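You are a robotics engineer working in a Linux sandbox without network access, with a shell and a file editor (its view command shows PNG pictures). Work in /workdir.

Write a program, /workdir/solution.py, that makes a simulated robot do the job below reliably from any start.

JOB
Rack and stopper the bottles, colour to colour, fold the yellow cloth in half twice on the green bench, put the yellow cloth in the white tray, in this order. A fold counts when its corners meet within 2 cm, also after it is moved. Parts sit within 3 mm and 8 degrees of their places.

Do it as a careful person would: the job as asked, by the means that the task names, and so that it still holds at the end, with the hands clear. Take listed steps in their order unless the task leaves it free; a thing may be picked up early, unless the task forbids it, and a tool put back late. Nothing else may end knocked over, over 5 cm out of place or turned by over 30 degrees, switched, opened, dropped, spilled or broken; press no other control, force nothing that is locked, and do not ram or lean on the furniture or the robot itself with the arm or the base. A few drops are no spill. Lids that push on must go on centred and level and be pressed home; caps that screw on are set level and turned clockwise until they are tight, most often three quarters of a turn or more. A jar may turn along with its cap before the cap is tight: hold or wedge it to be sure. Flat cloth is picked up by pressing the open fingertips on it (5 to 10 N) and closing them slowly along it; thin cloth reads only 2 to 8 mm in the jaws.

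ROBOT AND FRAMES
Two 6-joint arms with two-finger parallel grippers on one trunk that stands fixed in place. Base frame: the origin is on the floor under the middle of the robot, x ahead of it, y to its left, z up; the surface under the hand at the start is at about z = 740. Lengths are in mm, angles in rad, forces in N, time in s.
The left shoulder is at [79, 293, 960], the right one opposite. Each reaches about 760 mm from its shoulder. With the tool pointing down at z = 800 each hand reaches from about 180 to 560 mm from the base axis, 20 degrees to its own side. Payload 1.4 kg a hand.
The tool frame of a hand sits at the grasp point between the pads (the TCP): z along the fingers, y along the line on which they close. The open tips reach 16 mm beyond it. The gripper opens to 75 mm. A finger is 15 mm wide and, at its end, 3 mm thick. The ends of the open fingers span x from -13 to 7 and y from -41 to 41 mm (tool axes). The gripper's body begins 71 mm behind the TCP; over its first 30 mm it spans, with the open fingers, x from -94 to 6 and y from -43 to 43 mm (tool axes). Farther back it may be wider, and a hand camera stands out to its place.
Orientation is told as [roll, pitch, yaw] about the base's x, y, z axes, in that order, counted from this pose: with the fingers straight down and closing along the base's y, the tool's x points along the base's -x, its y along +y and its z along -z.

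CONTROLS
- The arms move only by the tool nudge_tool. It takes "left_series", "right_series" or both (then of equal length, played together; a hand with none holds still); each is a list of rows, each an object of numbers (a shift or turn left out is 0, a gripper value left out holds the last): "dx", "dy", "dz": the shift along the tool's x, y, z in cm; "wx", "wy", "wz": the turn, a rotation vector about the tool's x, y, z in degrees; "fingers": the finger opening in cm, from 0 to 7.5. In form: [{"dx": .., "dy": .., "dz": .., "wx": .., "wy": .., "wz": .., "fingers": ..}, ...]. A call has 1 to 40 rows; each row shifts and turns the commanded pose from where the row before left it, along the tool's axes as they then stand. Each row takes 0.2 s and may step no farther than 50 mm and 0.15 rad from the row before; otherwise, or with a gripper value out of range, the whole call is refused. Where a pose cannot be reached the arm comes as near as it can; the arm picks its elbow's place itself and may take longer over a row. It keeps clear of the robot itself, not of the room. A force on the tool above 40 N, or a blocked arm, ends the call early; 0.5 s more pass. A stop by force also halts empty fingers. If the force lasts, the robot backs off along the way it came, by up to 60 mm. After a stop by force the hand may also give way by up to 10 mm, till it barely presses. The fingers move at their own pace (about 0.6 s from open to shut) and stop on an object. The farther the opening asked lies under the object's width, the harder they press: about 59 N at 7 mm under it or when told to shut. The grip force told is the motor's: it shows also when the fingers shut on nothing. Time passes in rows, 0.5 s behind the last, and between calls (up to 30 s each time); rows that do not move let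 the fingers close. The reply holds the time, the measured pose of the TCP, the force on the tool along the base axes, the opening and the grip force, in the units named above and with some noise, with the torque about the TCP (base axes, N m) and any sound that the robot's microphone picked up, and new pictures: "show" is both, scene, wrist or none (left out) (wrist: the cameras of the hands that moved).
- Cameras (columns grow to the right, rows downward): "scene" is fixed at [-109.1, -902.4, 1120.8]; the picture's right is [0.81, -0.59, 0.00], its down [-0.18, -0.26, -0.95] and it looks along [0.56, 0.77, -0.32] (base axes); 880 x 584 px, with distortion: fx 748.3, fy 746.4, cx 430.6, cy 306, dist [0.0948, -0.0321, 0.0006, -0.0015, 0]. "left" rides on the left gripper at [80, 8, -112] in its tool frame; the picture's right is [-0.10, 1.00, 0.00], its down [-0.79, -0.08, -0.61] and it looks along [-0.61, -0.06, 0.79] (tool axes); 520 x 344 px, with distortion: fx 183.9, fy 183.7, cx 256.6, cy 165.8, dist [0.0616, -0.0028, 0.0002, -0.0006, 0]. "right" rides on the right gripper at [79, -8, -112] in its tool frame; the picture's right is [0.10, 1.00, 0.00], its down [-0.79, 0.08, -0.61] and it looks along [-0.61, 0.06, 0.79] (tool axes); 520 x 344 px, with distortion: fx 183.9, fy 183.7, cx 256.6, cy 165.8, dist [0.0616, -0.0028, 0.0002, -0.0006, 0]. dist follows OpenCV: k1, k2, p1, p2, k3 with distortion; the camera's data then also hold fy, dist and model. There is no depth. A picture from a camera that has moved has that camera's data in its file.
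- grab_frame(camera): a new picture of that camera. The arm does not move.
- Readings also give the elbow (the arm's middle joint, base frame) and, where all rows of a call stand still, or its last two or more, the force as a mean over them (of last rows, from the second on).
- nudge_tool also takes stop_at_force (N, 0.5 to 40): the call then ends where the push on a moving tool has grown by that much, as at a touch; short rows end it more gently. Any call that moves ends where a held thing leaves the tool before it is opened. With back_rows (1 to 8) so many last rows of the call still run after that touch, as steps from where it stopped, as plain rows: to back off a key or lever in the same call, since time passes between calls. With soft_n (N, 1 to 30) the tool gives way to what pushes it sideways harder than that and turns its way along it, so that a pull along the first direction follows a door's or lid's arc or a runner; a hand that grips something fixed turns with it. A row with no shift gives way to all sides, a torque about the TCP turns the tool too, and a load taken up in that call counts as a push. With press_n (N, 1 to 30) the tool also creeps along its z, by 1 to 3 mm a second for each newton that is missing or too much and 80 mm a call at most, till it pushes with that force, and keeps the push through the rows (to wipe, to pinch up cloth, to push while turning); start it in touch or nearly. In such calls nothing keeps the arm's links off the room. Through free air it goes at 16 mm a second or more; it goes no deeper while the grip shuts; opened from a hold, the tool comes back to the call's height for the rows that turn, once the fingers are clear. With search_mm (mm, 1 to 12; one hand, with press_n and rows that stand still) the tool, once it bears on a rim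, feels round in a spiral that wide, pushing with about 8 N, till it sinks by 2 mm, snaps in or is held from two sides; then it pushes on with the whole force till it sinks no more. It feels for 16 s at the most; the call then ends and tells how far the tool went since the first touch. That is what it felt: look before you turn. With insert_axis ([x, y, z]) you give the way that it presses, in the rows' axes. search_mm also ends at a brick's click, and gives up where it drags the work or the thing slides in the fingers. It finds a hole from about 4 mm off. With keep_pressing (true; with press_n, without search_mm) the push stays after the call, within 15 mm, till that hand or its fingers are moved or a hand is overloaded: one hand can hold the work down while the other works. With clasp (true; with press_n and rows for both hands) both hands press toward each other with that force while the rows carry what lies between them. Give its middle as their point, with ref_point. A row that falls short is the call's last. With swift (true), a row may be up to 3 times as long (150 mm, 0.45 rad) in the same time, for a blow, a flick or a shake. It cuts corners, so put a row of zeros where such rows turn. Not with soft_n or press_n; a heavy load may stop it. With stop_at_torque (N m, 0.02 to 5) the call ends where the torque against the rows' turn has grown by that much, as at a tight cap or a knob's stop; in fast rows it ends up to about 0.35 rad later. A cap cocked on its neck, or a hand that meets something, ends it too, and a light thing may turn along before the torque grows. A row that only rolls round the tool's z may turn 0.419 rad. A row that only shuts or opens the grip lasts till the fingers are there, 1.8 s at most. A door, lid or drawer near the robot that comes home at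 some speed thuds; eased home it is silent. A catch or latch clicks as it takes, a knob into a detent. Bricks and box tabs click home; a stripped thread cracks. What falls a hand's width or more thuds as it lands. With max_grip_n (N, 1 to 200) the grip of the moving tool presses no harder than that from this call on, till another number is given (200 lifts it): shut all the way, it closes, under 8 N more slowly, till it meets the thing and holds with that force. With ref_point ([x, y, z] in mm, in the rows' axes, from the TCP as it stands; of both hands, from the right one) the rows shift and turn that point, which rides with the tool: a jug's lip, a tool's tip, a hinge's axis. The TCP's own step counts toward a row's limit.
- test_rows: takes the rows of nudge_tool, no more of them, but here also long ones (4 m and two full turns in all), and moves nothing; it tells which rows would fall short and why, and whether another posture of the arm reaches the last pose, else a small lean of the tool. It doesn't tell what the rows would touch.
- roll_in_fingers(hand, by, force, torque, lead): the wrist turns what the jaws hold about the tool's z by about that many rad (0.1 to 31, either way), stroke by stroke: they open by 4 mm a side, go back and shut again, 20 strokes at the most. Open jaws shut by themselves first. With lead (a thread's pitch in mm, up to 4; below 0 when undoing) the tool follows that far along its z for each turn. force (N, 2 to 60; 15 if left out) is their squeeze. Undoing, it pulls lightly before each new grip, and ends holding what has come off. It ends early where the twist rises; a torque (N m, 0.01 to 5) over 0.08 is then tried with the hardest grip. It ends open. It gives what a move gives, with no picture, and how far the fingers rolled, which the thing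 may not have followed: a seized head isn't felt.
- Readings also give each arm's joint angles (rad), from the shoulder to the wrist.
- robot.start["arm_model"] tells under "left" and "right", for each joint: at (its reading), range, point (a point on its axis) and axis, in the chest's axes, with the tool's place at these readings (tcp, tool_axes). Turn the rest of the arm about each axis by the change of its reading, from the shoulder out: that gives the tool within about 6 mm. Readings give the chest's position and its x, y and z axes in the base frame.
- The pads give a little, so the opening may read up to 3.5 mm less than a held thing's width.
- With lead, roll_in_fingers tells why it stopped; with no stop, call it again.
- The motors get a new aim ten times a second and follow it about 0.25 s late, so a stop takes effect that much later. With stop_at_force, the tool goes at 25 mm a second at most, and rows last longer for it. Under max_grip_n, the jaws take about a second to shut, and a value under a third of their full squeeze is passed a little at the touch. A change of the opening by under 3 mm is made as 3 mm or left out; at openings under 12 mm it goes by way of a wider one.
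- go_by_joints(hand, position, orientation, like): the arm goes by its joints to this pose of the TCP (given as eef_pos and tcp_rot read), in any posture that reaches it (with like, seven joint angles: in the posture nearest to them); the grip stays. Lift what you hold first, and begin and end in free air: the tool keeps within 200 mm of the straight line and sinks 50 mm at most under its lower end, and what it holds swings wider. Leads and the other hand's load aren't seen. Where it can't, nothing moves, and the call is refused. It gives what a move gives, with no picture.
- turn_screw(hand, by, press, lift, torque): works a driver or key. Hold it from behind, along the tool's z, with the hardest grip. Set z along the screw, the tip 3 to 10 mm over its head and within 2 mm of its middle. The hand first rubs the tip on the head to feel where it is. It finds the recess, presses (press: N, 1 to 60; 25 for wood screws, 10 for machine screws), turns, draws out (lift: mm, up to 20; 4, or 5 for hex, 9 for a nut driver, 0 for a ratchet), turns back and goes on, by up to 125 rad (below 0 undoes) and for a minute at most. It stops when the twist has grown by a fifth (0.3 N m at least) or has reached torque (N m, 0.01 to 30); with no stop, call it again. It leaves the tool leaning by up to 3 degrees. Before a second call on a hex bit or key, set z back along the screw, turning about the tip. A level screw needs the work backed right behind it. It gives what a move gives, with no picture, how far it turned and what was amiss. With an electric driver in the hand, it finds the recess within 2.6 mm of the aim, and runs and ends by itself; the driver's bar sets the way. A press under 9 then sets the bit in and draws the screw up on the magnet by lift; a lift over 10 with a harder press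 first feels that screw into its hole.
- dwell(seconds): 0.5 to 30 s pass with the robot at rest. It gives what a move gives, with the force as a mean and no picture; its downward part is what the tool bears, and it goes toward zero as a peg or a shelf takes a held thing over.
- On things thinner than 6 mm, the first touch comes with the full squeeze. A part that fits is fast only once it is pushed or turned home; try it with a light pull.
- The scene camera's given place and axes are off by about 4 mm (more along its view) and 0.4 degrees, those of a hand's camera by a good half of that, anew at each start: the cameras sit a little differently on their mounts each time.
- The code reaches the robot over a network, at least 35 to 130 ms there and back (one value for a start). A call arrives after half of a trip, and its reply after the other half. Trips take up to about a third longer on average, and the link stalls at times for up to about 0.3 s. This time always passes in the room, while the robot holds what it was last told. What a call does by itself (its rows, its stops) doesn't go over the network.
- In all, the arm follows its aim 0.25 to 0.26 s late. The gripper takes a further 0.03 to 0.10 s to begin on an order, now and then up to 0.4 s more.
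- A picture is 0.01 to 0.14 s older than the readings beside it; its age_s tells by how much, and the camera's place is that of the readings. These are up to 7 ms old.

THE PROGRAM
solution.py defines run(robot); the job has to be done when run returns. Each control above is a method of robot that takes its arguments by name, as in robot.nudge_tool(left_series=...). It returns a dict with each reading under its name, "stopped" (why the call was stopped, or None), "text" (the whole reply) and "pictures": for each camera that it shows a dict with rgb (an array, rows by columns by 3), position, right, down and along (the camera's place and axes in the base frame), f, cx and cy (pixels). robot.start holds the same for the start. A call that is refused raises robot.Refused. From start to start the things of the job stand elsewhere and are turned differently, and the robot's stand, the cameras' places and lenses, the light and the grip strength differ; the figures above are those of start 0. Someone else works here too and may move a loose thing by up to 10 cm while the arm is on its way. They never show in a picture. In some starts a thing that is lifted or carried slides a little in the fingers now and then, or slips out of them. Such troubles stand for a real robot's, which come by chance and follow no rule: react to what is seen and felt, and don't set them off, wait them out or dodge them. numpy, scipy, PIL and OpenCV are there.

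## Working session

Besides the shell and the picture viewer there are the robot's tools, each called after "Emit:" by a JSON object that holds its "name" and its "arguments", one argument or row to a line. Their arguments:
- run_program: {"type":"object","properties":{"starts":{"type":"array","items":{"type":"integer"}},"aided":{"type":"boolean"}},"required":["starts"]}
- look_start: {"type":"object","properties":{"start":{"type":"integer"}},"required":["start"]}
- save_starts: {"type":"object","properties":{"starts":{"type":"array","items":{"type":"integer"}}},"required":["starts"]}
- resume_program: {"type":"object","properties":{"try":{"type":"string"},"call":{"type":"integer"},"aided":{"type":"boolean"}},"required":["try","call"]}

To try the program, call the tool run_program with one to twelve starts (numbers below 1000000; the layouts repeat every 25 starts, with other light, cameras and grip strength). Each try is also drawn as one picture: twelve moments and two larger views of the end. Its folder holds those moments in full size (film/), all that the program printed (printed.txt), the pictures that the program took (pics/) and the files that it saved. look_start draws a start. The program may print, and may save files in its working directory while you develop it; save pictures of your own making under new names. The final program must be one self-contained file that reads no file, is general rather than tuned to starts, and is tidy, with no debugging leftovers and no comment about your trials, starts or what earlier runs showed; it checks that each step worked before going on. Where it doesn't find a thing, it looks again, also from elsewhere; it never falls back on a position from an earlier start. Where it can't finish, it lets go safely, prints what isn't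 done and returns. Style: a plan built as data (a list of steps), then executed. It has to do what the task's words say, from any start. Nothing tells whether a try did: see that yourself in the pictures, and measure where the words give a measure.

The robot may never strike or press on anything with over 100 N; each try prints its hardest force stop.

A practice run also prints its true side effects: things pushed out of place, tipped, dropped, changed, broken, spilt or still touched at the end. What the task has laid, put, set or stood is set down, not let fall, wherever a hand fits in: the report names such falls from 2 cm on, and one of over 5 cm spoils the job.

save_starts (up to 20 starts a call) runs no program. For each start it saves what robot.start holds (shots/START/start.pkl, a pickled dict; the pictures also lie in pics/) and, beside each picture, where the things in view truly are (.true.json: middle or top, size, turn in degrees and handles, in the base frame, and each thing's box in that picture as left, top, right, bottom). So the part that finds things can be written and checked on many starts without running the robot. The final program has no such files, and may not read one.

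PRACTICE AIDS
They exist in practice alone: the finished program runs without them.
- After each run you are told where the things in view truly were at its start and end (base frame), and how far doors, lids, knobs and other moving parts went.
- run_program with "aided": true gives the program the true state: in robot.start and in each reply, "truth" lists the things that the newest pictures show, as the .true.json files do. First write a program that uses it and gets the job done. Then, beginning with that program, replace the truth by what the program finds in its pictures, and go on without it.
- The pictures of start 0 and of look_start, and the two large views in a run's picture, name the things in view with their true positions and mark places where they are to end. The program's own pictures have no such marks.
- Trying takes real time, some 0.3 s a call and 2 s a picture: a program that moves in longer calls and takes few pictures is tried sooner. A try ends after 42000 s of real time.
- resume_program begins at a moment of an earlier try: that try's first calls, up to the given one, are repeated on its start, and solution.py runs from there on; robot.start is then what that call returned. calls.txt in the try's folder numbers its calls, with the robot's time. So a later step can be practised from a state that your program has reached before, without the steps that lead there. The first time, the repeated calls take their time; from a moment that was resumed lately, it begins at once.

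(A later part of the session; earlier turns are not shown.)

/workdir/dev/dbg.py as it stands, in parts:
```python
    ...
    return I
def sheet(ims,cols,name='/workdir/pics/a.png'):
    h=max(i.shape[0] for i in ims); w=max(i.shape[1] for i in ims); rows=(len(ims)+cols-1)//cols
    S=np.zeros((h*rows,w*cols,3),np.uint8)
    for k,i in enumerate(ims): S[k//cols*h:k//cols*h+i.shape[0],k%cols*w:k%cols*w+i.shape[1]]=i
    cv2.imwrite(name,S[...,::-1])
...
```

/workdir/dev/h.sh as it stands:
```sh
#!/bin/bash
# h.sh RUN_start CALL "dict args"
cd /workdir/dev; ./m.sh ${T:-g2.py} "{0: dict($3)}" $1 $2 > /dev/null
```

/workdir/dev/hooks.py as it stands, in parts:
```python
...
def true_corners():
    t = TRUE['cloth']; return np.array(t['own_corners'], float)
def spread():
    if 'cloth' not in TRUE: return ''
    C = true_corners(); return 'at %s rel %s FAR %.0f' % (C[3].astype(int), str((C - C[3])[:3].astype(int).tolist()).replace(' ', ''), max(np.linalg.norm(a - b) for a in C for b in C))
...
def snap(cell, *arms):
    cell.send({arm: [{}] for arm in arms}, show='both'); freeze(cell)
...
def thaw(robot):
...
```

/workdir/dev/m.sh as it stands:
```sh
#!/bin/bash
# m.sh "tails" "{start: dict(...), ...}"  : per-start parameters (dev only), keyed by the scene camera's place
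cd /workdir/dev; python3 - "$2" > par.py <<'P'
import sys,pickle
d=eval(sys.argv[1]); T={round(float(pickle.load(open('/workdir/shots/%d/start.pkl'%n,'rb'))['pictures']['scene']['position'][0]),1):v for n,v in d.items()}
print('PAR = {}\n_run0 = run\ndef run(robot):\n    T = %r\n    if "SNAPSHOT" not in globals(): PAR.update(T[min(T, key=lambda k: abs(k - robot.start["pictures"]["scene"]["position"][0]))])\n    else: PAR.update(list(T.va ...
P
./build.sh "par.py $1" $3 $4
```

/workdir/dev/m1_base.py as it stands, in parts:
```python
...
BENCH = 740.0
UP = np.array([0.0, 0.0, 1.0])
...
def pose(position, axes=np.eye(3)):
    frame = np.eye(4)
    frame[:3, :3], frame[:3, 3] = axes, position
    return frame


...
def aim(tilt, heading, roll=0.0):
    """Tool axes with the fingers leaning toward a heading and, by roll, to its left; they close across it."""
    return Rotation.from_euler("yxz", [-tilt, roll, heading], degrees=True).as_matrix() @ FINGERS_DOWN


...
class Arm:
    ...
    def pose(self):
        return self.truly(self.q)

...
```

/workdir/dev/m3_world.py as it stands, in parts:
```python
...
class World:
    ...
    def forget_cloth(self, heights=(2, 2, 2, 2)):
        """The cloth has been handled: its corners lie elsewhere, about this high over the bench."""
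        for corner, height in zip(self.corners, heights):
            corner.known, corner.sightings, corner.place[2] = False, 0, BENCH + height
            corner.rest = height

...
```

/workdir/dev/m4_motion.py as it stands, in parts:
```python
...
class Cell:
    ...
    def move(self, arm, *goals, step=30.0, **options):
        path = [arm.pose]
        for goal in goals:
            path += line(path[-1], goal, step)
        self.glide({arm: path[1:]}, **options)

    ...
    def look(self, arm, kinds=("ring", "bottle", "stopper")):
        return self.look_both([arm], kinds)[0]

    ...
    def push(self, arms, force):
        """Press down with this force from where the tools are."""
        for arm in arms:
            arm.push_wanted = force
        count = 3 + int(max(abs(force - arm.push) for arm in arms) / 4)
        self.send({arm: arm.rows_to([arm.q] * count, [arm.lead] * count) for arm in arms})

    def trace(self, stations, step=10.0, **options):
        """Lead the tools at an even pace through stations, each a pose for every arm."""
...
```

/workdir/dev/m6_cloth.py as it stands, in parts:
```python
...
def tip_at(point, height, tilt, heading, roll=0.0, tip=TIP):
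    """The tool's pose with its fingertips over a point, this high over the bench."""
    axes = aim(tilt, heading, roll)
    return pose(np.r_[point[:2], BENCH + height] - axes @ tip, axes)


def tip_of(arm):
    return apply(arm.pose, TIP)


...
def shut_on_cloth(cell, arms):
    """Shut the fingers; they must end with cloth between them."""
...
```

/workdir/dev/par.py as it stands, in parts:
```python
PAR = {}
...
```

```bash
cd /workdir/dev; cat raw.py two.py | head -60; cat > g3.py <<'E'
def crel(arm): return str((true_corners() - tip_of(arm) * [1, 1, 0] - UP * BENCH).round().astype(int).tolist()).replace(' ', '')
BASE = ((70, 185, 30), (135, 180, 40), (130, 160, 45), (90, 152, 45), (45, 143, 45), (0, 134, 45), (-40, 126, 45), (-135, 12, 32))
def main(robot):
    cell = thaw(robot); world, arm = cell.world, cell.right
    c0 = true_corners(); o = []
    cell.world.forget_cloth((5, 3, 3, 5))
    shut_on_cloth(cell, [arm])
    cell.look(arm, ["corner"]); d = true_corners() - c0
    o.append('top %.0f,%.0f low %.0f,%.0f w%.1f' % (d[1:3, 0].mean(), (d[1, 1] - d[2, 1]) / 2, d[[0, 3], 0].mean(), (d[0, 1] - d[3, 1]) / 2, arm.width))
    cell.push([arm], 0); point = tip_of(arm)[:2]; tilt = PAR.get('tilt', 10)
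    if PAR.get('pics'): cell.move(cell.left, pose([300, point[1] + 400, BENCH + 120], aim(50, -75)))
    lay = ((0, 30, 0), (20, 120, 10)) + PAR.get('lay', BASE)
    for k, (y, h, r, *more) in enumerate(lay):
        m = more[0] if more else {}
        cell.trace([{arm: tip_at(point + [m.get('x', 0), y], h, m.get('tilt', tilt), m.get('yaw', 0), r)}], step=m.get('step', 9))
        if PAR.get('pics') and k: snap(cell, cell.left)
        print("RESULT way", tip_of(arm).round(), crel(arm), arm.width)
    o.append(spread().split('rel ')[1])
    print('RESULT SUM', PAR.get('name'), ' | '.join(o))
E
T=g3.py ./h.sh 058_start0 66 "pics=1"
```

```text
from dbg import *
import argparse
p=argparse.ArgumentParser(); p.add_argument('calls',type=int,nargs='+'); p.add_argument('-r'); p.add_argument('-z',type=float,default=1); p.add_argument('-c',type=int,default=3); p.add_argument('-k',type=int,nargs=4); p.add_argument('-m',default='left')
a=p.parse_args(); run=glob.glob('/workdir/runs/%s*'%a.r)[0] if a.r else lastrun()
L=pickle.load(open(run+'/log.pkl','rb')); ims=[]
for n in a.calls:
  for m in a.m.split(','):
    for e in L:
        pic=e[4].get(m) if e[0]=='send' else e[3] if e[0]=='look' and e[2]==m else None
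        if e[1]==n and pic is not None:
            I=np.array(pic['rgb'])
            if a.k: I=I[a.k[1]:a.k[3],a.k[0]:a.k[2]]
            I=cv2.resize(I,None,fx=a.z,fy=a.z,interpolation=cv2.INTER_CUBIC); cv2.putText(I,'%d %s'%(n,m[0]),(4,18),0,.6,(255,0,0),2); ims.append(I); break
sheet(ims,a.c)
from dbg import *
import sys,re,os
# two.py RUN "pattern" offset starts... : wrist pictures of the look that precedes a RESULT line
run,pat=sys.argv[1:3]; ims=[]; z=float(os.environ.get('Z',1)); k=eval(os.environ.get('K','None'))
for s in sys.argv[3:]:
    d=glob.glob('/workdir/runs/%s_start%s'%(run,s))[0]; n=0
    for l in open(d+'/printed.txt'):
        if l.startswith('#') and 'look_both' in l: n=int(l[1:].split()[0])
        if pat in l: break
    for e in pickle.load(open(d+'/log.pkl','rb')):
        if e[0]=='look' and e[1]==n:
            I=np.array(e[3]['rgb'])
            if k: I=I[k[1]:k[3],k[0]:k[2]]
            I=cv2.resize(I,None,fx=z,fy=z,interpolation=cv2.INTER_CUBIC); cv2.putText(I,'s%s #%d'%(s,n),(4,18),0,.6,(255,0,0),2); ims.append(I)
sheet(ims,int(os.environ.get('C',3)))
```

Emit:
{"name": "resume_program", "arguments": {
  "try": "058_start0",
  "call": 66,
  "aided": true
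}}

```text
start 0: the program ran to its end; ended at 155 s after 23 calls; force stops 0; side effects: bottle cloth is still touched; picture: runs/073_start0/film.png
truly, at the start (base frame, mm): bottle rack middle [440.0, 160.0, 753.0], turned -90.0 degrees; red density bottle middle [638.0, 95.0, 783.0], turned -90.0 degrees; red stopper middle [569.0, 167.0, 765.0], turned -90.0 degrees; blue density bottle middle [639.0, 239.0, 783.0], turned -90.0 degrees; blue stopper middle [568.0, 95.0, 765.0], turned -90.0 degrees; black density bottle middle [639.0, 167.0, 783.0], turned -90.0 degrees; black stopper middle [569.0, 239.0, 765.0], turned -90.0 degrees; yellow cloth middle [514.0, -160.0, 741.0], its own corners [[367.0, -326.0, 741.0], [664.0, -329.0, 742.0], [662.0, 10.0, 741.0], [364.0, 6.0, 746.0]], 100% lying open; green bench top [520.0, -160.0, 740.0], turned -90.0 degrees; cloth tray top [510.0, -490.0, 744.0], turned -90.0 degrees; bottle tray middle [609.0, 167.0, 748.0], turned -90.0 degrees; white tray middle [510.0, -490.0, 752.0], turned -90.0 degrees; density bottle leaflet middle [785.0, -198.0, 873.0], turned -95.0 degrees
truly, at the end (base frame, mm): bottle rack middle [440.0, 160.0, 753.0], turned -90.0 degrees; red density bottle middle [638.0, 95.0, 783.0], turned -90.0 degrees; red stopper middle [569.0, 167.0, 765.0], turned -90.0 degrees; blue density bottle middle [639.0, 239.0, 783.0], turned -90.0 degrees; blue stopper middle [568.0, 95.0, 765.0], turned -90.0 degrees; black density bottle middle [639.0, 167.0, 783.0], turned -90.0 degrees; black stopper middle [569.0, 239.0, 765.0], turned -90.0 degrees; yellow cloth middle [367.0, -217.0, 748.0], its own corners [[443.0, -145.0, 741.0], [454.0, -166.0, 741.0], [452.0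, -147.0, 742.0], [420.0, -137.0, 741.0]], 26% lying open; green bench top [520.0, -160.0, 740.0], turned -90.0 degrees; cloth tray top [510.0, -490.0, 744.0], turned -90.0 degrees; white tray middle [510.0, -490.0, 752.0], turned -90.0 degrees; bottle tray middle [609.0, 167.0, 748.0], turned -90.0 degrees; density bottle leaflet middle [785.0, -198.0, 873.0], turned -95.0 degrees
```

```bash
cd /workdir; d=$(ls -d runs/* | tail -1); grep "RESULT\|Error\|TROUBLE" $d/printed.txt | cut -c1-170; ls $d/pics | head -40
```

```text
RESULT {'pics': 1}
RESULT way [ 388. -160.  770.] [[40,-143,1],[49,-143,4],[50,145,3],[47,145,1]] 3.8
RESULT way [ 389. -141.  858.] [[52,-64,1],[60,-62,2],[61,69,3],[58,69,1]] 3.8
RESULT way [388. -93. 923.] [[47,27,30],[48,19,30],[61,43,42],[47,31,34]] 3.6
RESULT way [389. -26. 917.] [[49,30,25],[52,18,24],[67,39,39],[49,34,29]] 3.6
RESULT way [389. -29. 900.] [[45,18,6],[52,13,8],[66,32,22],[43,24,9]] 3.6
RESULT way [387. -72. 892.] [[42,38,1],[59,6,3],[59,25,11],[32,42,1]] 3.6
RESULT way [ 390. -115.  885.] [[44,54,1],[59,28,1],[57,40,7],[32,61,1]] 3.6
RESULT way [ 386. -161.  874.] [[56,60,1],[65,33,1],[58,58,2],[32,81,1]] 3.6
RESULT way [ 388. -201.  864.] [[53,66,1],[63,42,1],[60,71,1],[30,87,1]] 3.6
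RESULT way [ 392. -295.  754.] [[51,150,1],[62,129,1],[60,148,2],[28,158,1]] 3.6
RESULT SUM None top 10,22 low 11,21 w3.8 | [[23,-8,0],[34,-29,0],[32,-10,1]] FAR 45
086_right.json
086_right.png
092_left.json
092_left.png
092_scene.json
092_scene.png
094_left.json
094_left.png
094_scene.json
094_scene.png
096_left.json
096_left.png
096_scene.json
096_scene.png
098_left.json
098_left.png
098_scene.json
098_scene.png
100_left.json
100_left.png
100_scene.json
100_scene.png
102_left.json
102_left.png
102_scene.json
102_scene.png
104_left.json
104_left.png
104_scene.json
104_scene.png
106_left.json
106_left.png
106_scene.json
106_scene.png
108_left.json
108_left.png
108_scene.json
108_scene.png
```

```bash
cd /workdir; cat > dev/sheet.py <<'E'
import sys,glob,cv2,numpy as np
# sheet.py RUNDIR cam x0 y0 x1 y1 zoom cols
d=sorted(glob.glob('/workdir/runs/%s*'%sys.argv[1]))[-1]; cam=sys.argv[2]; k=list(map(int,sys.argv[3:7])); z=float(sys.argv[7]); c=int(sys.argv[8])
fs=sorted(glob.glob(d+'/pics/*_%s.png'%cam))
if len(sys.argv)>9: fs=eval('fs[%s]'%sys.argv[9])
ims=[]
for f in fs:
    I=cv2.resize(cv2.imread(f)[k[1]:k[3],k[0]:k[2]],None,fx=z,fy=z,interpolation=cv2.INTER_CUBIC); cv2.putText(I,f.split('/')[-1][:3],(4,18),0,.6,(0,0,255),2); ims.append(I)
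while len(ims)%c: ims.append(0*ims[0])
cv2.imwrite('/workdir/pics/a.png',np.vstack([np.hstack(ims[i:i+c]) for i in range(0,len(ims),c)]))
E
python3 dev/sheet.py 073 scene 250 200 600 450 1.4 3; cp pics/a.png pics/b.png; python3 dev/sheet.py 073 left 130 0 430 240 1.6 3
```

```text
(no output)
```

View /workdir/pics/b.png

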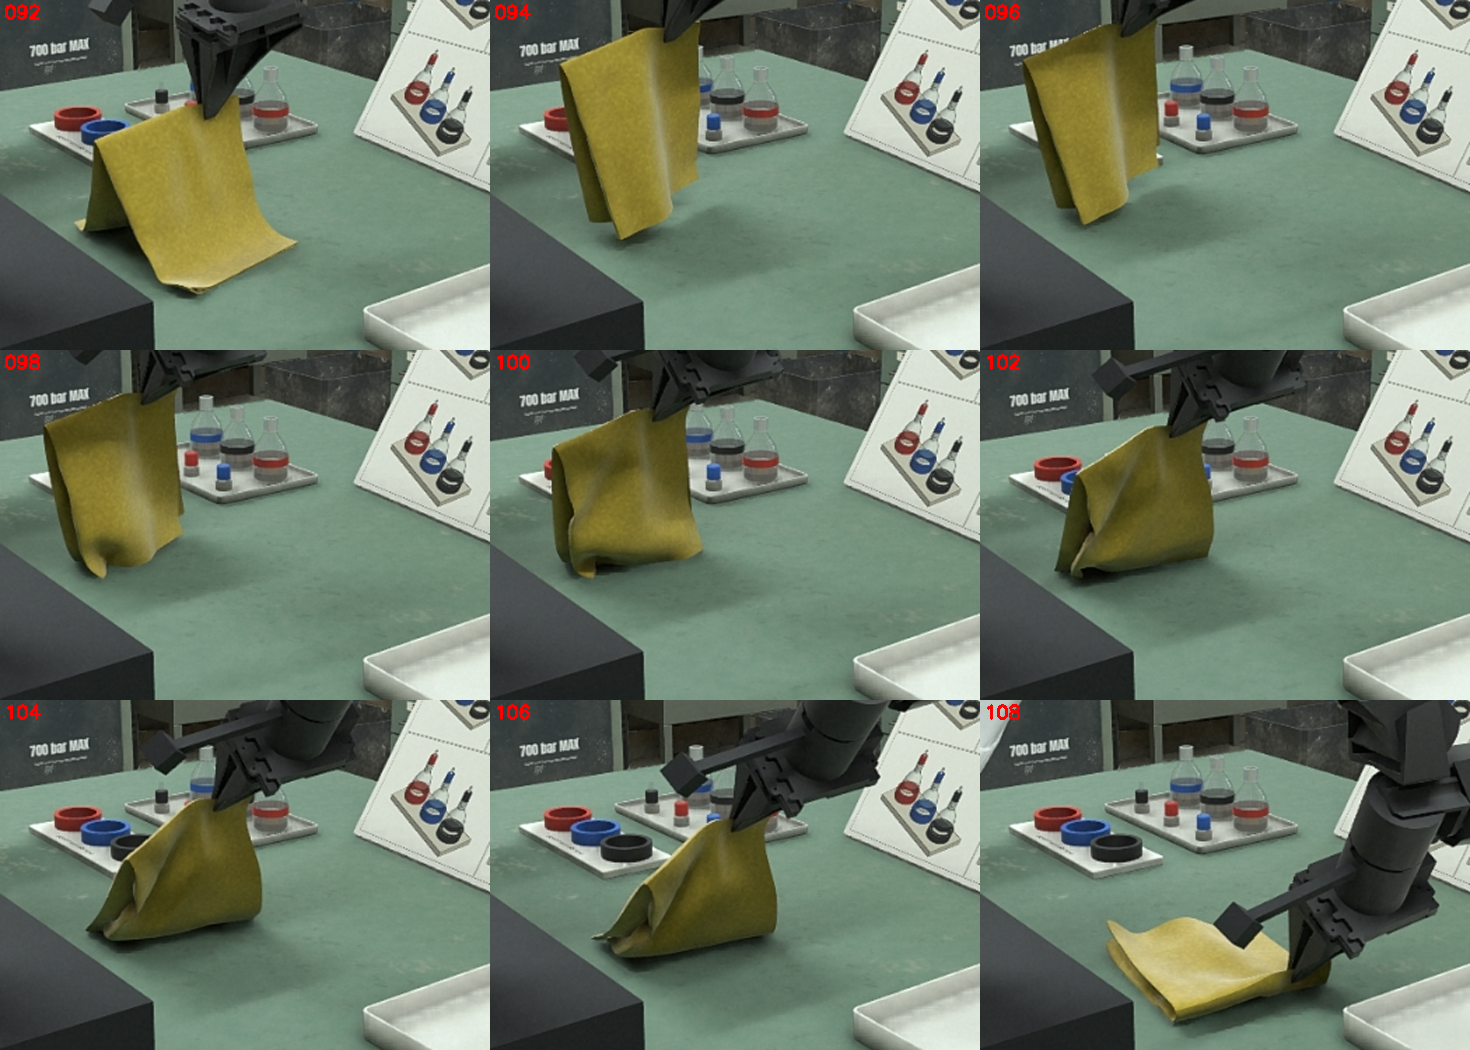

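View /workdir/pics/a.png

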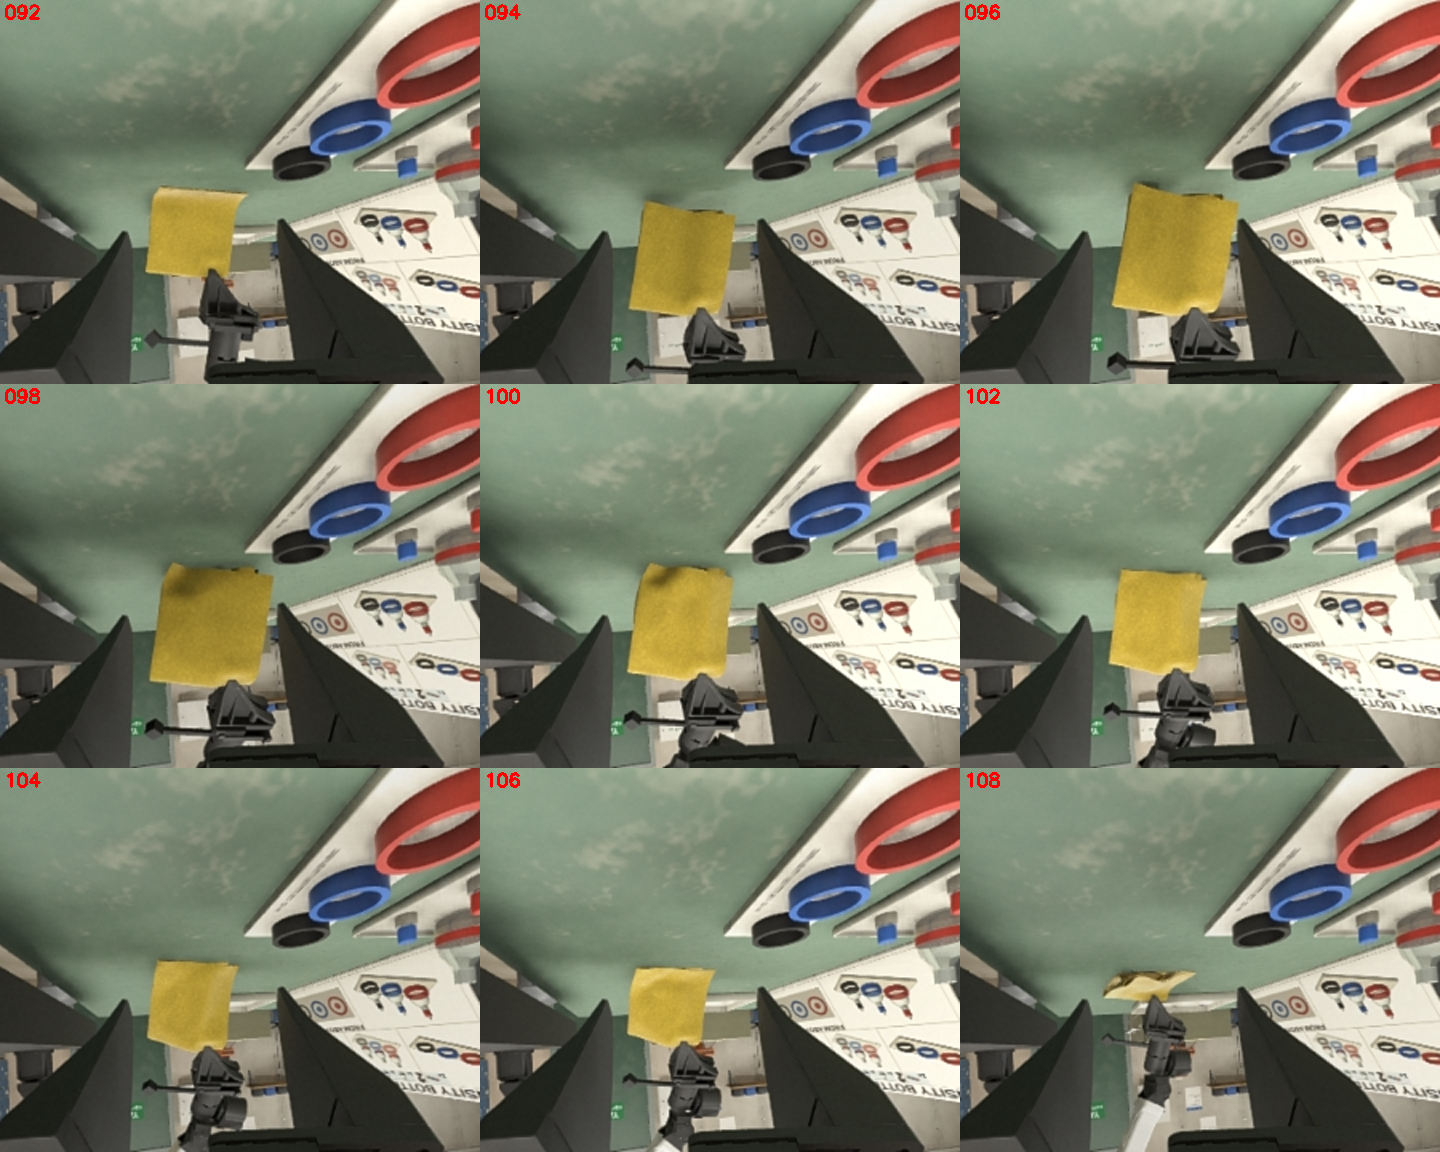

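```bash
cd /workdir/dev
T=g3.py ./h.sh 058_start0 66 "pics=1,lay=((70,190,30),(170,192,45),(165,183,45),(120,170,45),(80,158,45),(40,147,45),(-45,122,45),(-140,12,32))"
```

```text
(no output)
```

Emit:
{"name": "resume_program", "arguments": {
  "try": "058_start0",
  "call": 66,
  "aided": true
}}

```text
start 0: the program ran to its end; ended at 156 s after 23 calls; force stops 0; side effects: bottle cloth is still touched; picture: runs/074_start0/film.png
truly, at the start (base frame, mm): bottle rack middle [440.0, 160.0, 753.0], turned -90.0 degrees; red density bottle middle [638.0, 95.0, 783.0], turned -90.0 degrees; red stopper middle [569.0, 167.0, 765.0], turned -90.0 degrees; blue density bottle middle [639.0, 239.0, 783.0], turned -90.0 degrees; blue stopper middle [568.0, 95.0, 765.0], turned -90.0 degrees; black density bottle middle [639.0, 167.0, 783.0], turned -90.0 degrees; black stopper middle [569.0, 239.0, 765.0], turned -90.0 degrees; yellow cloth middle [514.0, -160.0, 741.0], its own corners [[367.0, -326.0, 741.0], [664.0, -329.0, 742.0], [662.0, 10.0, 741.0], [364.0, 6.0, 746.0]], 100% lying open; green bench top [520.0, -160.0, 740.0], turned -90.0 degrees; cloth tray top [510.0, -490.0, 744.0], turned -90.0 degrees; bottle tray middle [609.0, 167.0, 748.0], turned -90.0 degrees; white tray middle [510.0, -490.0, 752.0], turned -90.0 degrees; density bottle leaflet middle [785.0, -198.0, 873.0], turned -95.0 degrees
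truly, at the end (base frame, mm): bottle rack middle [440.0, 160.0, 753.0], turned -90.0 degrees; red density bottle middle [638.0, 95.0, 783.0], turned -90.0 degrees; red stopper middle [569.0, 167.0, 765.0], turned -90.0 degrees; blue density bottle middle [639.0, 239.0, 783.0], turned -90.0 degrees; blue stopper middle [568.0, 95.0, 765.0], turned -90.0 degrees; black density bottle middle [639.0, 167.0, 783.0], turned -90.0 degrees; black stopper middle [569.0, 239.0, 765.0], turned -90.0 degrees; yellow cloth middle [367.0, -223.0, 747.0], its own corners [[438.0, -148.0, 741.0], [456.0, -170.0, 741.0], [449.0, -151.0, 742.0], [444.0, -150.0, 741.0]], 26% lying open; green bench top [520.0, -160.0, 740.0], turned -90.0 degrees; cloth tray top [510.0, -490.0, 744.0], turned -90.0 degrees; white tray middle [510.0, -490.0, 752.0], turned -90.0 degrees; bottle tray middle [609.0, 167.0, 748.0], turned -90.0 degrees; density bottle leaflet middle [785.0, -198.0, 873.0], turned -95.0 degrees
```

```bash
cd /workdir; d=$(ls -d runs/* | tail -1); grep "RESULT [wS]\|Error\|TROUBLE" $d/printed.txt | cut -c1-170; python3 dev/sheet.py 074 scene 230 200 520 450 1.2 4 1:
```

```text
RESULT way [ 388. -160.  770.] [[40,-143,1],[49,-143,4],[50,145,3],[47,145,1]] 3.8
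RESULT way [ 389. -140.  859.] [[52,-65,1],[60,-63,2],[61,68,3],[58,68,1]] 3.8
RESULT way [388. -92. 929.] [[48,24,36],[49,17,36],[62,42,48],[49,30,40]] 3.6
RESULT way [389.   8. 929.] [[50,28,38],[53,21,37],[62,16,49],[37,36,37]] 3.6
RESULT way [388.   5. 923.] [[48,32,30],[51,25,30],[61,19,42],[34,40,30]] 3.6
RESULT way [386. -43. 909.] [[48,31,18],[51,24,17],[62,20,29],[37,38,18]] 3.6
RESULT way [389. -80. 897.] [[48,10,4],[57,4,7],[57,13,16],[33,26,4]] 3.6
RESULT way [ 388. -121.  885.] [[50,35,1],[53,2,1],[59,33,5],[53,32,2]] 3.6
RESULT way [ 388. -206.  861.] [[50,72,1],[65,42,1],[60,67,2],[55,69,1]] 3.6
RESULT way [ 393. -300.  755.] [[45,152,1],[63,130,1],[56,149,2],[51,150,1]] 3.6
RESULT SUM None top 10,22 low 11,21 w3.8 | [[-6,2,0],[12,-20,0],[5,-1,1]] FAR 28
```

View /workdir/pics/a.png

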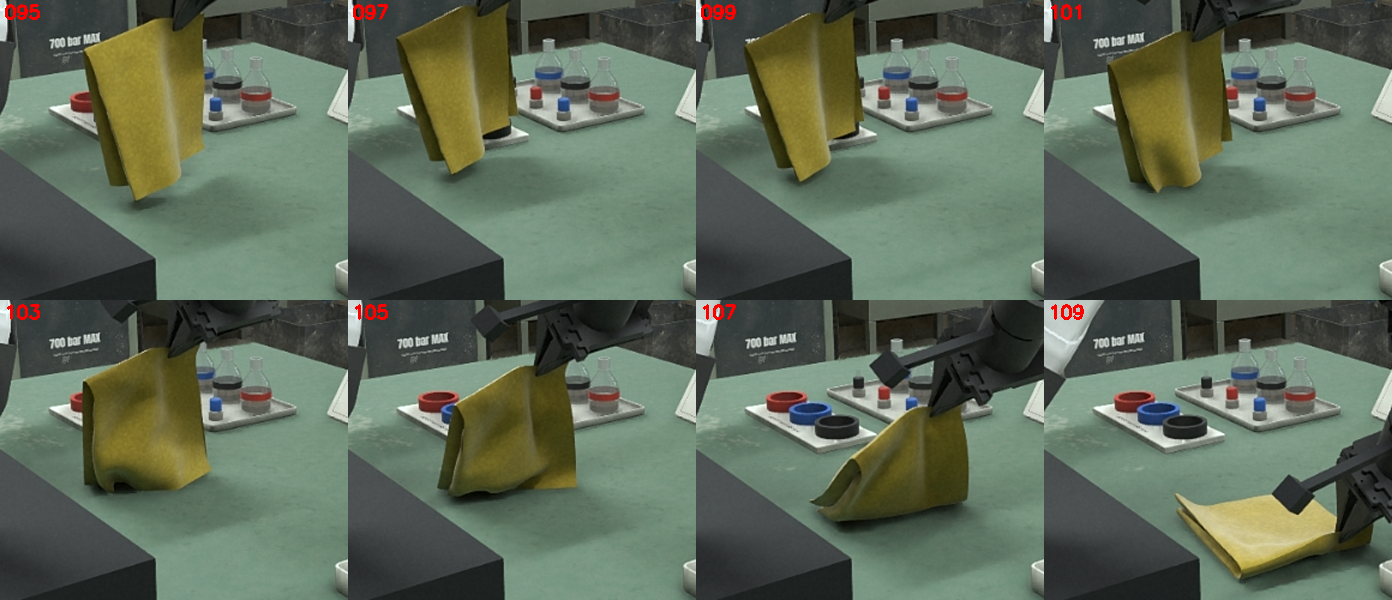

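```bash
cd /workdir; python3 - <<'E'
import json,glob
for s in (0,1,2,3,7):
    t=json.load(open(glob.glob('shots/%d/pics/*scene.true.json'%s)[0]))
    t=t if isinstance(t,list) else sum([v for v in t.values() if isinstance(v,list)],[])
    for x in t:
        if isinstance(x,dict) and x.get('name') in('green bench','white tray') or (s==0 and isinstance(x,dict) and x.get('name')=='yellow cloth'): print(s,{k:v for k,v in x.items() if k!='box'})
E
cd dev; T=g3.py ./h.sh 058_start0 66 "pics=1,tilt=28,lay=((70,195,30),(170,198,45),(165,188,45),(120,174,45),(80,161,45),(40,147,45),(-45,118,45),(-140,12,32,dict(tilt=10)))"
```

```text
0 {'name': 'yellow cloth', 'centre': [514.0, -160.0, 741.0], 'corners': [[662.0, 10.0, 741.0], [364.0, 6.0, 746.0], [367.0, -326.0, 741.0], [664.0, -329.0, 742.0]], 'top_z': 752.0, 'own_corners': [[367.0, -326.0, 741.0], [664.0, -329.0, 742.0], [662.0, 10.0, 741.0], [364.0, 6.0, 746.0]], 'lies_open': 1.0}
0 {'name': 'green bench', 'top': [520.0, -160.0, 740.0], 'size': [1260.0, 780.0], 'yaw': -90.0}
0 {'name': 'white tray', 'centre': [510.0, -490.0, 752.0], 'size': [240.0, 270.0, 25.0], 'yaw': -90.0, 'tilt': 0, 'foot_top_z': [740.0, 765.0]}
1 {'name': 'green bench', 'top': [520.0, -10.0, 740.0], 'size': [1260.0, 780.0], 'yaw': -90.0}
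1 {'name': 'white tray', 'centre': [510.0, -340.0, 752.0], 'size': [240.0, 270.0, 25.0], 'yaw': -90.0, 'tilt': 0, 'foot_top_z': [740.0, 765.0]}
2 {'name': 'green bench', 'top': [520.0, -60.0, 740.0], 'size': [1260.0, 780.0], 'yaw': -90.0}
2 {'name': 'white tray', 'centre': [510.0, -390.0, 752.0], 'size': [240.0, 270.0, 25.0], 'yaw': -90.0, 'tilt': 0, 'foot_top_z': [740.0, 765.0]}
3 {'name': 'green bench', 'top': [520.0, -110.0, 740.0], 'size': [1260.0, 780.0], 'yaw': -90.0}
7 {'name': 'green bench', 'top': [520.0, 40.0, 740.0], 'size': [1260.0, 780.0], 'yaw': -90.0}
7 {'name': 'white tray', 'centre': [510.0, -290.0, 752.0], 'size': [240.0, 270.0, 25.0], 'yaw': -90.0, 'tilt': 0, 'foot_top_z': [740.0, 765.0]}
```

Emit:
{"name": "resume_program", "arguments": {
  "try": "058_start0",
  "call": 66,
  "aided": true
}}

```text
start 0: the program ran to its end; ended at 157 s after 23 calls; force stops 0; side effects: bottle cloth is still touched; picture: runs/075_start0/film.png
truly, at the start (base frame, mm): bottle rack middle [440.0, 160.0, 753.0], turned -90.0 degrees; red density bottle middle [638.0, 95.0, 783.0], turned -90.0 degrees; red stopper middle [569.0, 167.0, 765.0], turned -90.0 degrees; blue density bottle middle [639.0, 239.0, 783.0], turned -90.0 degrees; blue stopper middle [568.0, 95.0, 765.0], turned -90.0 degrees; black density bottle middle [639.0, 167.0, 783.0], turned -90.0 degrees; black stopper middle [569.0, 239.0, 765.0], turned -90.0 degrees; yellow cloth middle [514.0, -160.0, 741.0], its own corners [[367.0, -326.0, 741.0], [664.0, -329.0, 742.0], [662.0, 10.0, 741.0], [364.0, 6.0, 746.0]], 100% lying open; green bench top [520.0, -160.0, 740.0], turned -90.0 degrees; cloth tray top [510.0, -490.0, 744.0], turned -90.0 degrees;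 bottle tray middle [609.0, 167.0, 748.0], turned -90.0 degrees; white tray middle [510.0, -490.0, 752.0], turned -90.0 degrees; density bottle leaflet middle [785.0, -198.0, 873.0], turned -95.0 degrees
truly, at the end (base frame, mm): bottle rack middle [440.0, 160.0, 753.0], turned -90.0 degrees; red density bottle middle [638.0, 95.0, 783.0], turned -90.0 degrees; red stopper middle [569.0, 167.0, 765.0], turned -90.0 degrees; blue density bottle middle [639.0, 239.0, 783.0], turned -90.0 degrees; blue stopper middle [568.0, 95.0, 765.0], turned -90.0 degrees; black density bottle middle [639.0, 167.0, 783.0], turned -90.0 degrees; black stopper middle [569.0, 239.0, 765.0], turned -90.0 degrees; yellow cloth middle [375.0, -222.0, 747.0], its own corners [[456.0, -163.0, 742.0], [465.0, -168.0, 741.0], [467.0, -169.0, 745.0], [462.0, -163.0, 744.0]], 25% lying open; green bench top [520.0, -160.0, 740.0], turned -90.0 degrees; cloth tray top [510.0, -490.0, 744.0], turned -90.0 degrees; white tray middle [510.0, -490.0, 752.0], turned -90.0 degrees; bottle tray middle [609.0, 167.0, 748.0], turned -90.0 degrees; density bottle leaflet middle [785.0, -198.0, 873.0], turned -95.0 degrees
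```

```bash
cd /workdir; d=$(ls -d runs/* | tail -1); grep "RESULT [wS]\|Error\|TROUBLE" $d/printed.txt | cut -c1-170; python3 dev/sheet.py 075 scene 230 200 520 450 1.2 4 1:
```

```text
RESULT way [ 387. -162.  770.] [[44,-142,1],[53,-142,4],[53,147,3],[50,147,1]] 3.8
RESULT way [ 388. -142.  859.] [[78,-56,1],[84,-54,3],[89,57,4],[85,56,1]] 3.8
RESULT way [388. -91. 935.] [[78,-2,54],[83,-10,58],[88,-8,68],[73,1,53]] 3.6
RESULT way [389.   9. 936.] [[74,-3,52],[78,-14,54],[82,-15,68],[66,5,50]] 3.6
RESULT way [388.   4. 926.] [[72,-4,42],[76,-15,45],[80,-15,59],[64,5,41]] 3.6
RESULT way [387. -43. 914.] [[70,-6,29],[77,-17,34],[80,-13,47],[66,-3,30]] 3.6
RESULT way [389. -80. 901.] [[65,-12,15],[68,-26,19],[73,-13,31],[65,-10,18]] 3.6
RESULT way [ 390. -121.  887.] [[71,8,4],[70,-7,5],[80,5,19],[73,7,8]] 3.6
RESULT way [ 388. -206.  856.] [[80,54,2],[87,46,1],[87,42,6],[84,50,4]] 3.6
RESULT way [ 391. -299.  754.] [[65,136,2],[74,131,1],[76,130,5],[71,136,4]] 3.6
RESULT SUM None top 10,22 low 11,21 w3.8 | [[-6,0,-2],[3,-5,-3],[5,-6,1]] FAR 13
```

View /workdir/pics/a.png

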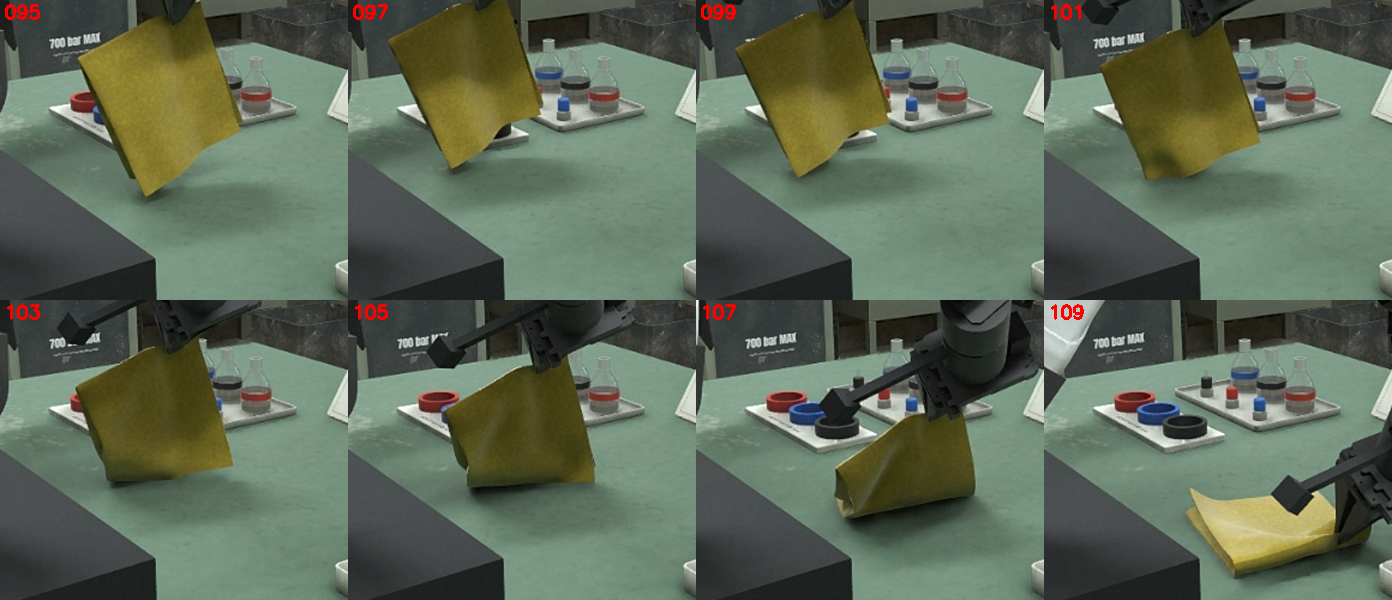

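```bash
cd /workdir/dev
sed -i "s/m.get('yaw', 0), r)/m.get('yaw', PAR.get('yaw', 0) if k > 1 else 0), r)/" g3.py
T=g3.py ./h.sh 058_start7 71 "pics=1,tilt=28,lay=((70,195,30),(170,198,45),(165,188,45),(120,174,45),(80,161,45),(40,147,45),(-45,118,45),(-140,12,32,dict(tilt=10)))"
```

```text
(no output)
```

Emit:
{"name": "resume_program", "arguments": {
  "try": "058_start7",
  "call": 71,
  "aided": true
}}

```text
start 7: the program ran to its end; ended at 133 s after 3 calls; force stops 0; side effects: bottle cloth is still touched; picture: runs/076_start7/film.png
truly, at the start (base frame, mm): bottle rack middle [440.0, 360.0, 753.0], turned -90.0 degrees; red density bottle middle [622.0, 281.0, 783.0], turned -92.0 degrees; red stopper middle [554.0, 355.0, 765.0], turned -92.0 degrees; blue density bottle middle [626.0, 425.0, 783.0], turned -92.0 degrees; blue stopper middle [552.0, 284.0, 765.0], turned -92.0 degrees; black density bottle middle [624.0, 353.0, 783.0], turned -92.0 degrees; black stopper middle [556.0, 427.0, 765.0], turned -92.0 degrees; yellow cloth middle [514.0, 40.0, 741.0], its own corners [[367.0, -126.0, 741.0], [664.0, -129.0, 742.0], [662.0, 210.0, 741.0], [364.0, 206.0, 746.0]], 100% lying open; green bench top [520.0, 40.0, 740.0], turned -90.0 degrees; cloth tray top [510.0, -290.0, 744.0], turned -90.0 degrees; white tray middle [510.0, -290.0, 752.0], turned -90.0 degrees
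truly, at the end (base frame, mm): bottle rack middle [440.0, 360.0, 753.0], turned -90.0 degrees; red density bottle middle [622.0, 281.0, 783.0], turned -92.0 degrees; red stopper middle [554.0, 355.0, 765.0], turned -92.0 degrees; blue density bottle middle [626.0, 425.0, 783.0], turned -92.0 degrees; blue stopper middle [552.0, 284.0, 765.0], turned -92.0 degrees; black density bottle middle [624.0, 353.0, 783.0], turned -92.0 degrees; black stopper middle [556.0, 427.0, 765.0], turned -92.0 degrees; yellow cloth middle [361.0, 39.0, 742.0], its own corners [[434.0, -107.0, 741.0], [434.0, -107.0, 744.0], [443.0, 181.0, 743.0], [444.0, 183.0, 741.0]], 47% lying open; green bench top [520.0, 40.0, 740.0], turned -90.0 degrees; cloth tray top [510.0, -290.0, 744.0], turned -90.0 degrees; white tray middle [510.0, -290.0, 752.0], turned -90.0 degrees; bottle tray middle [594.0, 354.0, 748.0], turned -92.0 degrees; density bottle leaflet middle [801.0, 39.0, 873.0], turned -90.0 degrees
```

```bash
cd /workdir; d=$(ls -d runs/* | tail -1); grep "RESULT [wS]\|Error\|TROUBLE" $d/printed.txt | cut -c1-170; python3 dev/sheet.py 076 scene 0 0 880 584 .4 4 1:
```

```text
Traceback (most recent call last):
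  File "/workdir/dev/sheet.py", line 10, in <module>
    cv2.imwrite('/workdir/pics/a.png',np.vstack([np.hstack(ims[i:i+c]) for i in range(0,len(ims),c)]))
                                      ~~~~~~~~~^^^^^^^^^^^^^^^^^^^^^^^^^^^^^^^^^^^^^^^^^^^^^^^^^^^^^^
ValueError: need at least one array to concatenate
```

View /workdir/pics/a.png

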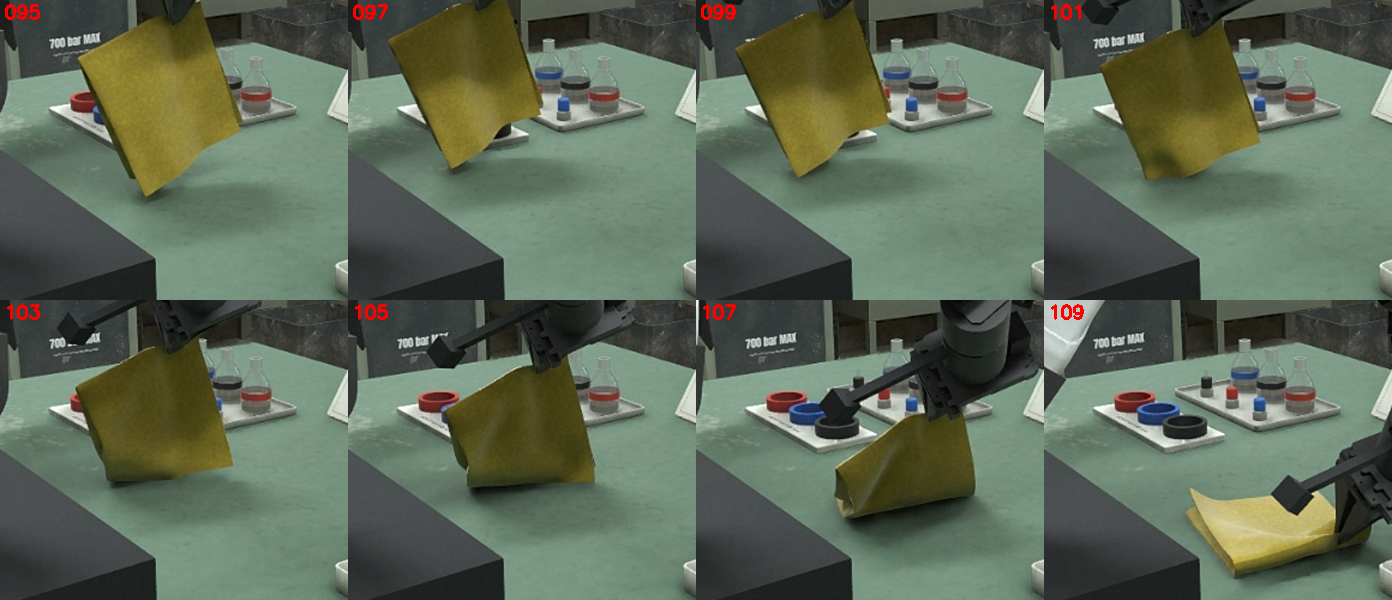

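```bash
cd /workdir; head -30 runs/076_start7/printed.txt | cut -c1-200 | grep -v '^$'
```

```text
RESULT {'pics': 1, 'tilt': 28, 'lay': ((70, 195, 30), (170, 198, 45), (165, 188, 45), (120, 174, 45), (80, 161, 45), (40, 147, 45), (-45, 118, 45), (-140, 12, 32, {'tilt': 10}))}
#72 131s grip<shut_on_cloth:1489 R[384.1  37.9 759.1] t10 w5.4 F[0. 0. 9.] 
   CLOTH [[434, -107, 741], [434, -107, 744], [443, 181, 743], [444, 183, 741]] {'centre': [361.0, 39.0, 742.0], 'corners': [[296.0, 201.0, 744.0], [289.0, -118.0, 746.0], [434.0, -107.0, 744.0], [444
#73 132s look_both<look:982 R[384.1  37.9 759.1] t10 w5.4 F[ 1.  0. 10.] 
   CLOTH [[434, -107, 741], [434, -107, 744], [443, 181, 743], [444, 183, 741]] 
   seen .......... - *[ 434 -111    3] *[441 179   3] - corr [-0. -0.  0.] [ 0. -0.  0.] 
#74 133s push R[384.6  38.1 759.8] t10 w5.4 F[-5. -4.  3.] 
Traceback (most recent call last):
  File "solution.py", line 1822, in run
    try: main(robot)
         ~~~~^^^^^^^
  File "solution.py", line 1844, in main
    if PAR.get('pics'): cell.move(cell.left, pose([300, point[1] + 400, BENCH + 120], aim(50, -75)))
                        ~~~~~~~~~^^^^^^^^^^^^^^^^^^^^^^^^^^^^^^^^^^^^^^^^^^^^^^^^^^^^^^^^^^^^^^^^^^^
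  File "solution.py", line 965, in move
    self.glide({arm: path[1:]}, **options)
    ~~~~~~~~~~^^^^^^^^^^^^^^^^^^^^^^^^^^^^
  File "solution.py", line 1811, in _g
    freeze(self); r = f(self, *a, **k); freeze(self); return r
                      ~^^^^^^^^^^^^^^^
  File "solution.py", line 935, in glide
    plans = {arm: arm.plan(path) for arm, path in paths.items()}
                  ~~~~~~~~^^^^^^
  File "solution.py", line 219, in plan
    raise Trouble(f"the {self.side} arm cannot reach {goal[:3, 3].round()}")
<run_path>.Trouble: the left arm cannot reach [293. 442. 867.]
real time 198
```

```bash
cd /workdir/dev; sed -i "/cell.move(cell.left, pose(\[300/d; s/snap(cell, cell.left)/cell.robot.grab_frame(camera='scene')/" g3.py
T=g3.py ./h.sh 058_start7 71 "pics=1,tilt=28,lay=((70,195,30),(170,198,45),(165,188,45),(120,174,45),(80,161,45),(40,147,45),(-45,118,45),(-140,12,32,dict(tilt=10)))"
```

```text
(no output)
```

Emit:
{"name": "resume_program", "arguments": {
  "try": "058_start7",
  "call": 71,
  "aided": true
}}

```text
start 7: the program ran to its end; ended at 157 s after 22 calls; force stops 0; side effects: bottle cloth is still touched; picture: runs/077_start7/film.png
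truly, at the start (base frame, mm): bottle rack middle [440.0, 360.0, 753.0], turned -90.0 degrees; red density bottle middle [622.0, 281.0, 783.0], turned -92.0 degrees; red stopper middle [554.0, 355.0, 765.0], turned -92.0 degrees; blue density bottle middle [626.0, 425.0, 783.0], turned -92.0 degrees; blue stopper middle [552.0, 284.0, 765.0], turned -92.0 degrees; black density bottle middle [624.0, 353.0, 783.0], turned -92.0 degrees; black stopper middle [556.0, 427.0, 765.0], turned -92.0 degrees; yellow cloth middle [514.0, 40.0, 741.0], its own corners [[367.0, -126.0, 741.0], [664.0, -129.0, 742.0], [662.0, 210.0, 741.0], [364.0, 206.0, 746.0]], 100% lying open; green bench top [520.0, 40.0, 740.0], turned -90.0 degrees; cloth tray top [510.0, -290.0, 744.0], turned -90.0 degrees; white tray middle [510.0, -290.0, 752.0], turned -90.0 degrees
truly, at the end (base frame, mm): bottle rack middle [440.0, 360.0, 753.0], turned -90.0 degrees; red density bottle middle [622.0, 281.0, 783.0], turned -92.0 degrees; red stopper middle [554.0, 355.0, 765.0], turned -92.0 degrees; blue density bottle middle [626.0, 425.0, 783.0], turned -92.0 degrees; blue stopper middle [552.0, 284.0, 765.0], turned -92.0 degrees; black density bottle middle [624.0, 353.0, 783.0], turned -92.0 degrees; black stopper middle [556.0, 427.0, 765.0], turned -92.0 degrees; yellow cloth middle [392.0, -20.0, 747.0], its own corners [[428.0, 4.0, 741.0], [404.0, -13.0, 741.0], [479.0, 10.0, 741.0], [446.0, 10.0, 741.0]], 25% lying open; green bench top [520.0, 40.0, 740.0], turned -90.0 degrees; cloth tray top [510.0, -290.0, 744.0], turned -90.0 degrees; white tray middle [510.0, -290.0, 752.0], turned -90.0 degrees; bottle tray middle [594.0, 354.0, 748.0], turned -92.0 degrees; density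 bottle leaflet middle [801.0, 39.0, 873.0], turned -90.0 degrees
```

```bash
cd /workdir; d=$(ls -d runs/* | tail -1); grep "RESULT [wS]\|Error\|Trouble\|TROUBLE" $d/printed.txt | cut -c1-170; python3 dev/sheet.py 077 scene 140 100 740 500 .55 4 1:
```

```text
RESULT way [382.  38. 769.] [[57,-142,1],[57,-143,3],[78,124,2],[78,128,1]] 5.1
RESULT way [383.  59. 862.] [[112,-54,24],[111,-58,29],[117,10,27],[117,10,16]] 5.1
RESULT way [381. 107. 931.] [[70,-75,76],[63,-82,79],[76,-54,82],[70,-59,68]] 5.0
RESULT way [383. 210. 942.] [[67,-70,76],[60,-76,77],[73,-54,88],[68,-55,72]] 5.0
RESULT way [382. 203. 928.] [[53,-71,60],[45,-78,63],[65,-56,73],[57,-57,56]] 5.0
RESULT way [382. 158. 912.] [[51,-67,43],[43,-75,46],[64,-51,55],[54,-53,39]] 5.0
RESULT way [383. 119. 904.] [[48,-63,33],[39,-69,35],[63,-47,45],[52,-48,30]] 5.0
RESULT way [382.  79. 887.] [[47,-45,13],[32,-47,13],[67,-32,27],[53,-31,11]] 5.0
RESULT way [382.  -5. 859.] [[45,14,1],[25,6,1],[90,9,6],[57,26,1]] 5.0
RESULT way [383. -98. 752.] [[45,102,1],[21,85,1],[96,108,1],[63,108,1]] 5.0
RESULT SUM None top 16,26 low 16,24 w5.4 | [[-18,-6,0],[-42,-23,0],[33,0,0]] FAR 78
```

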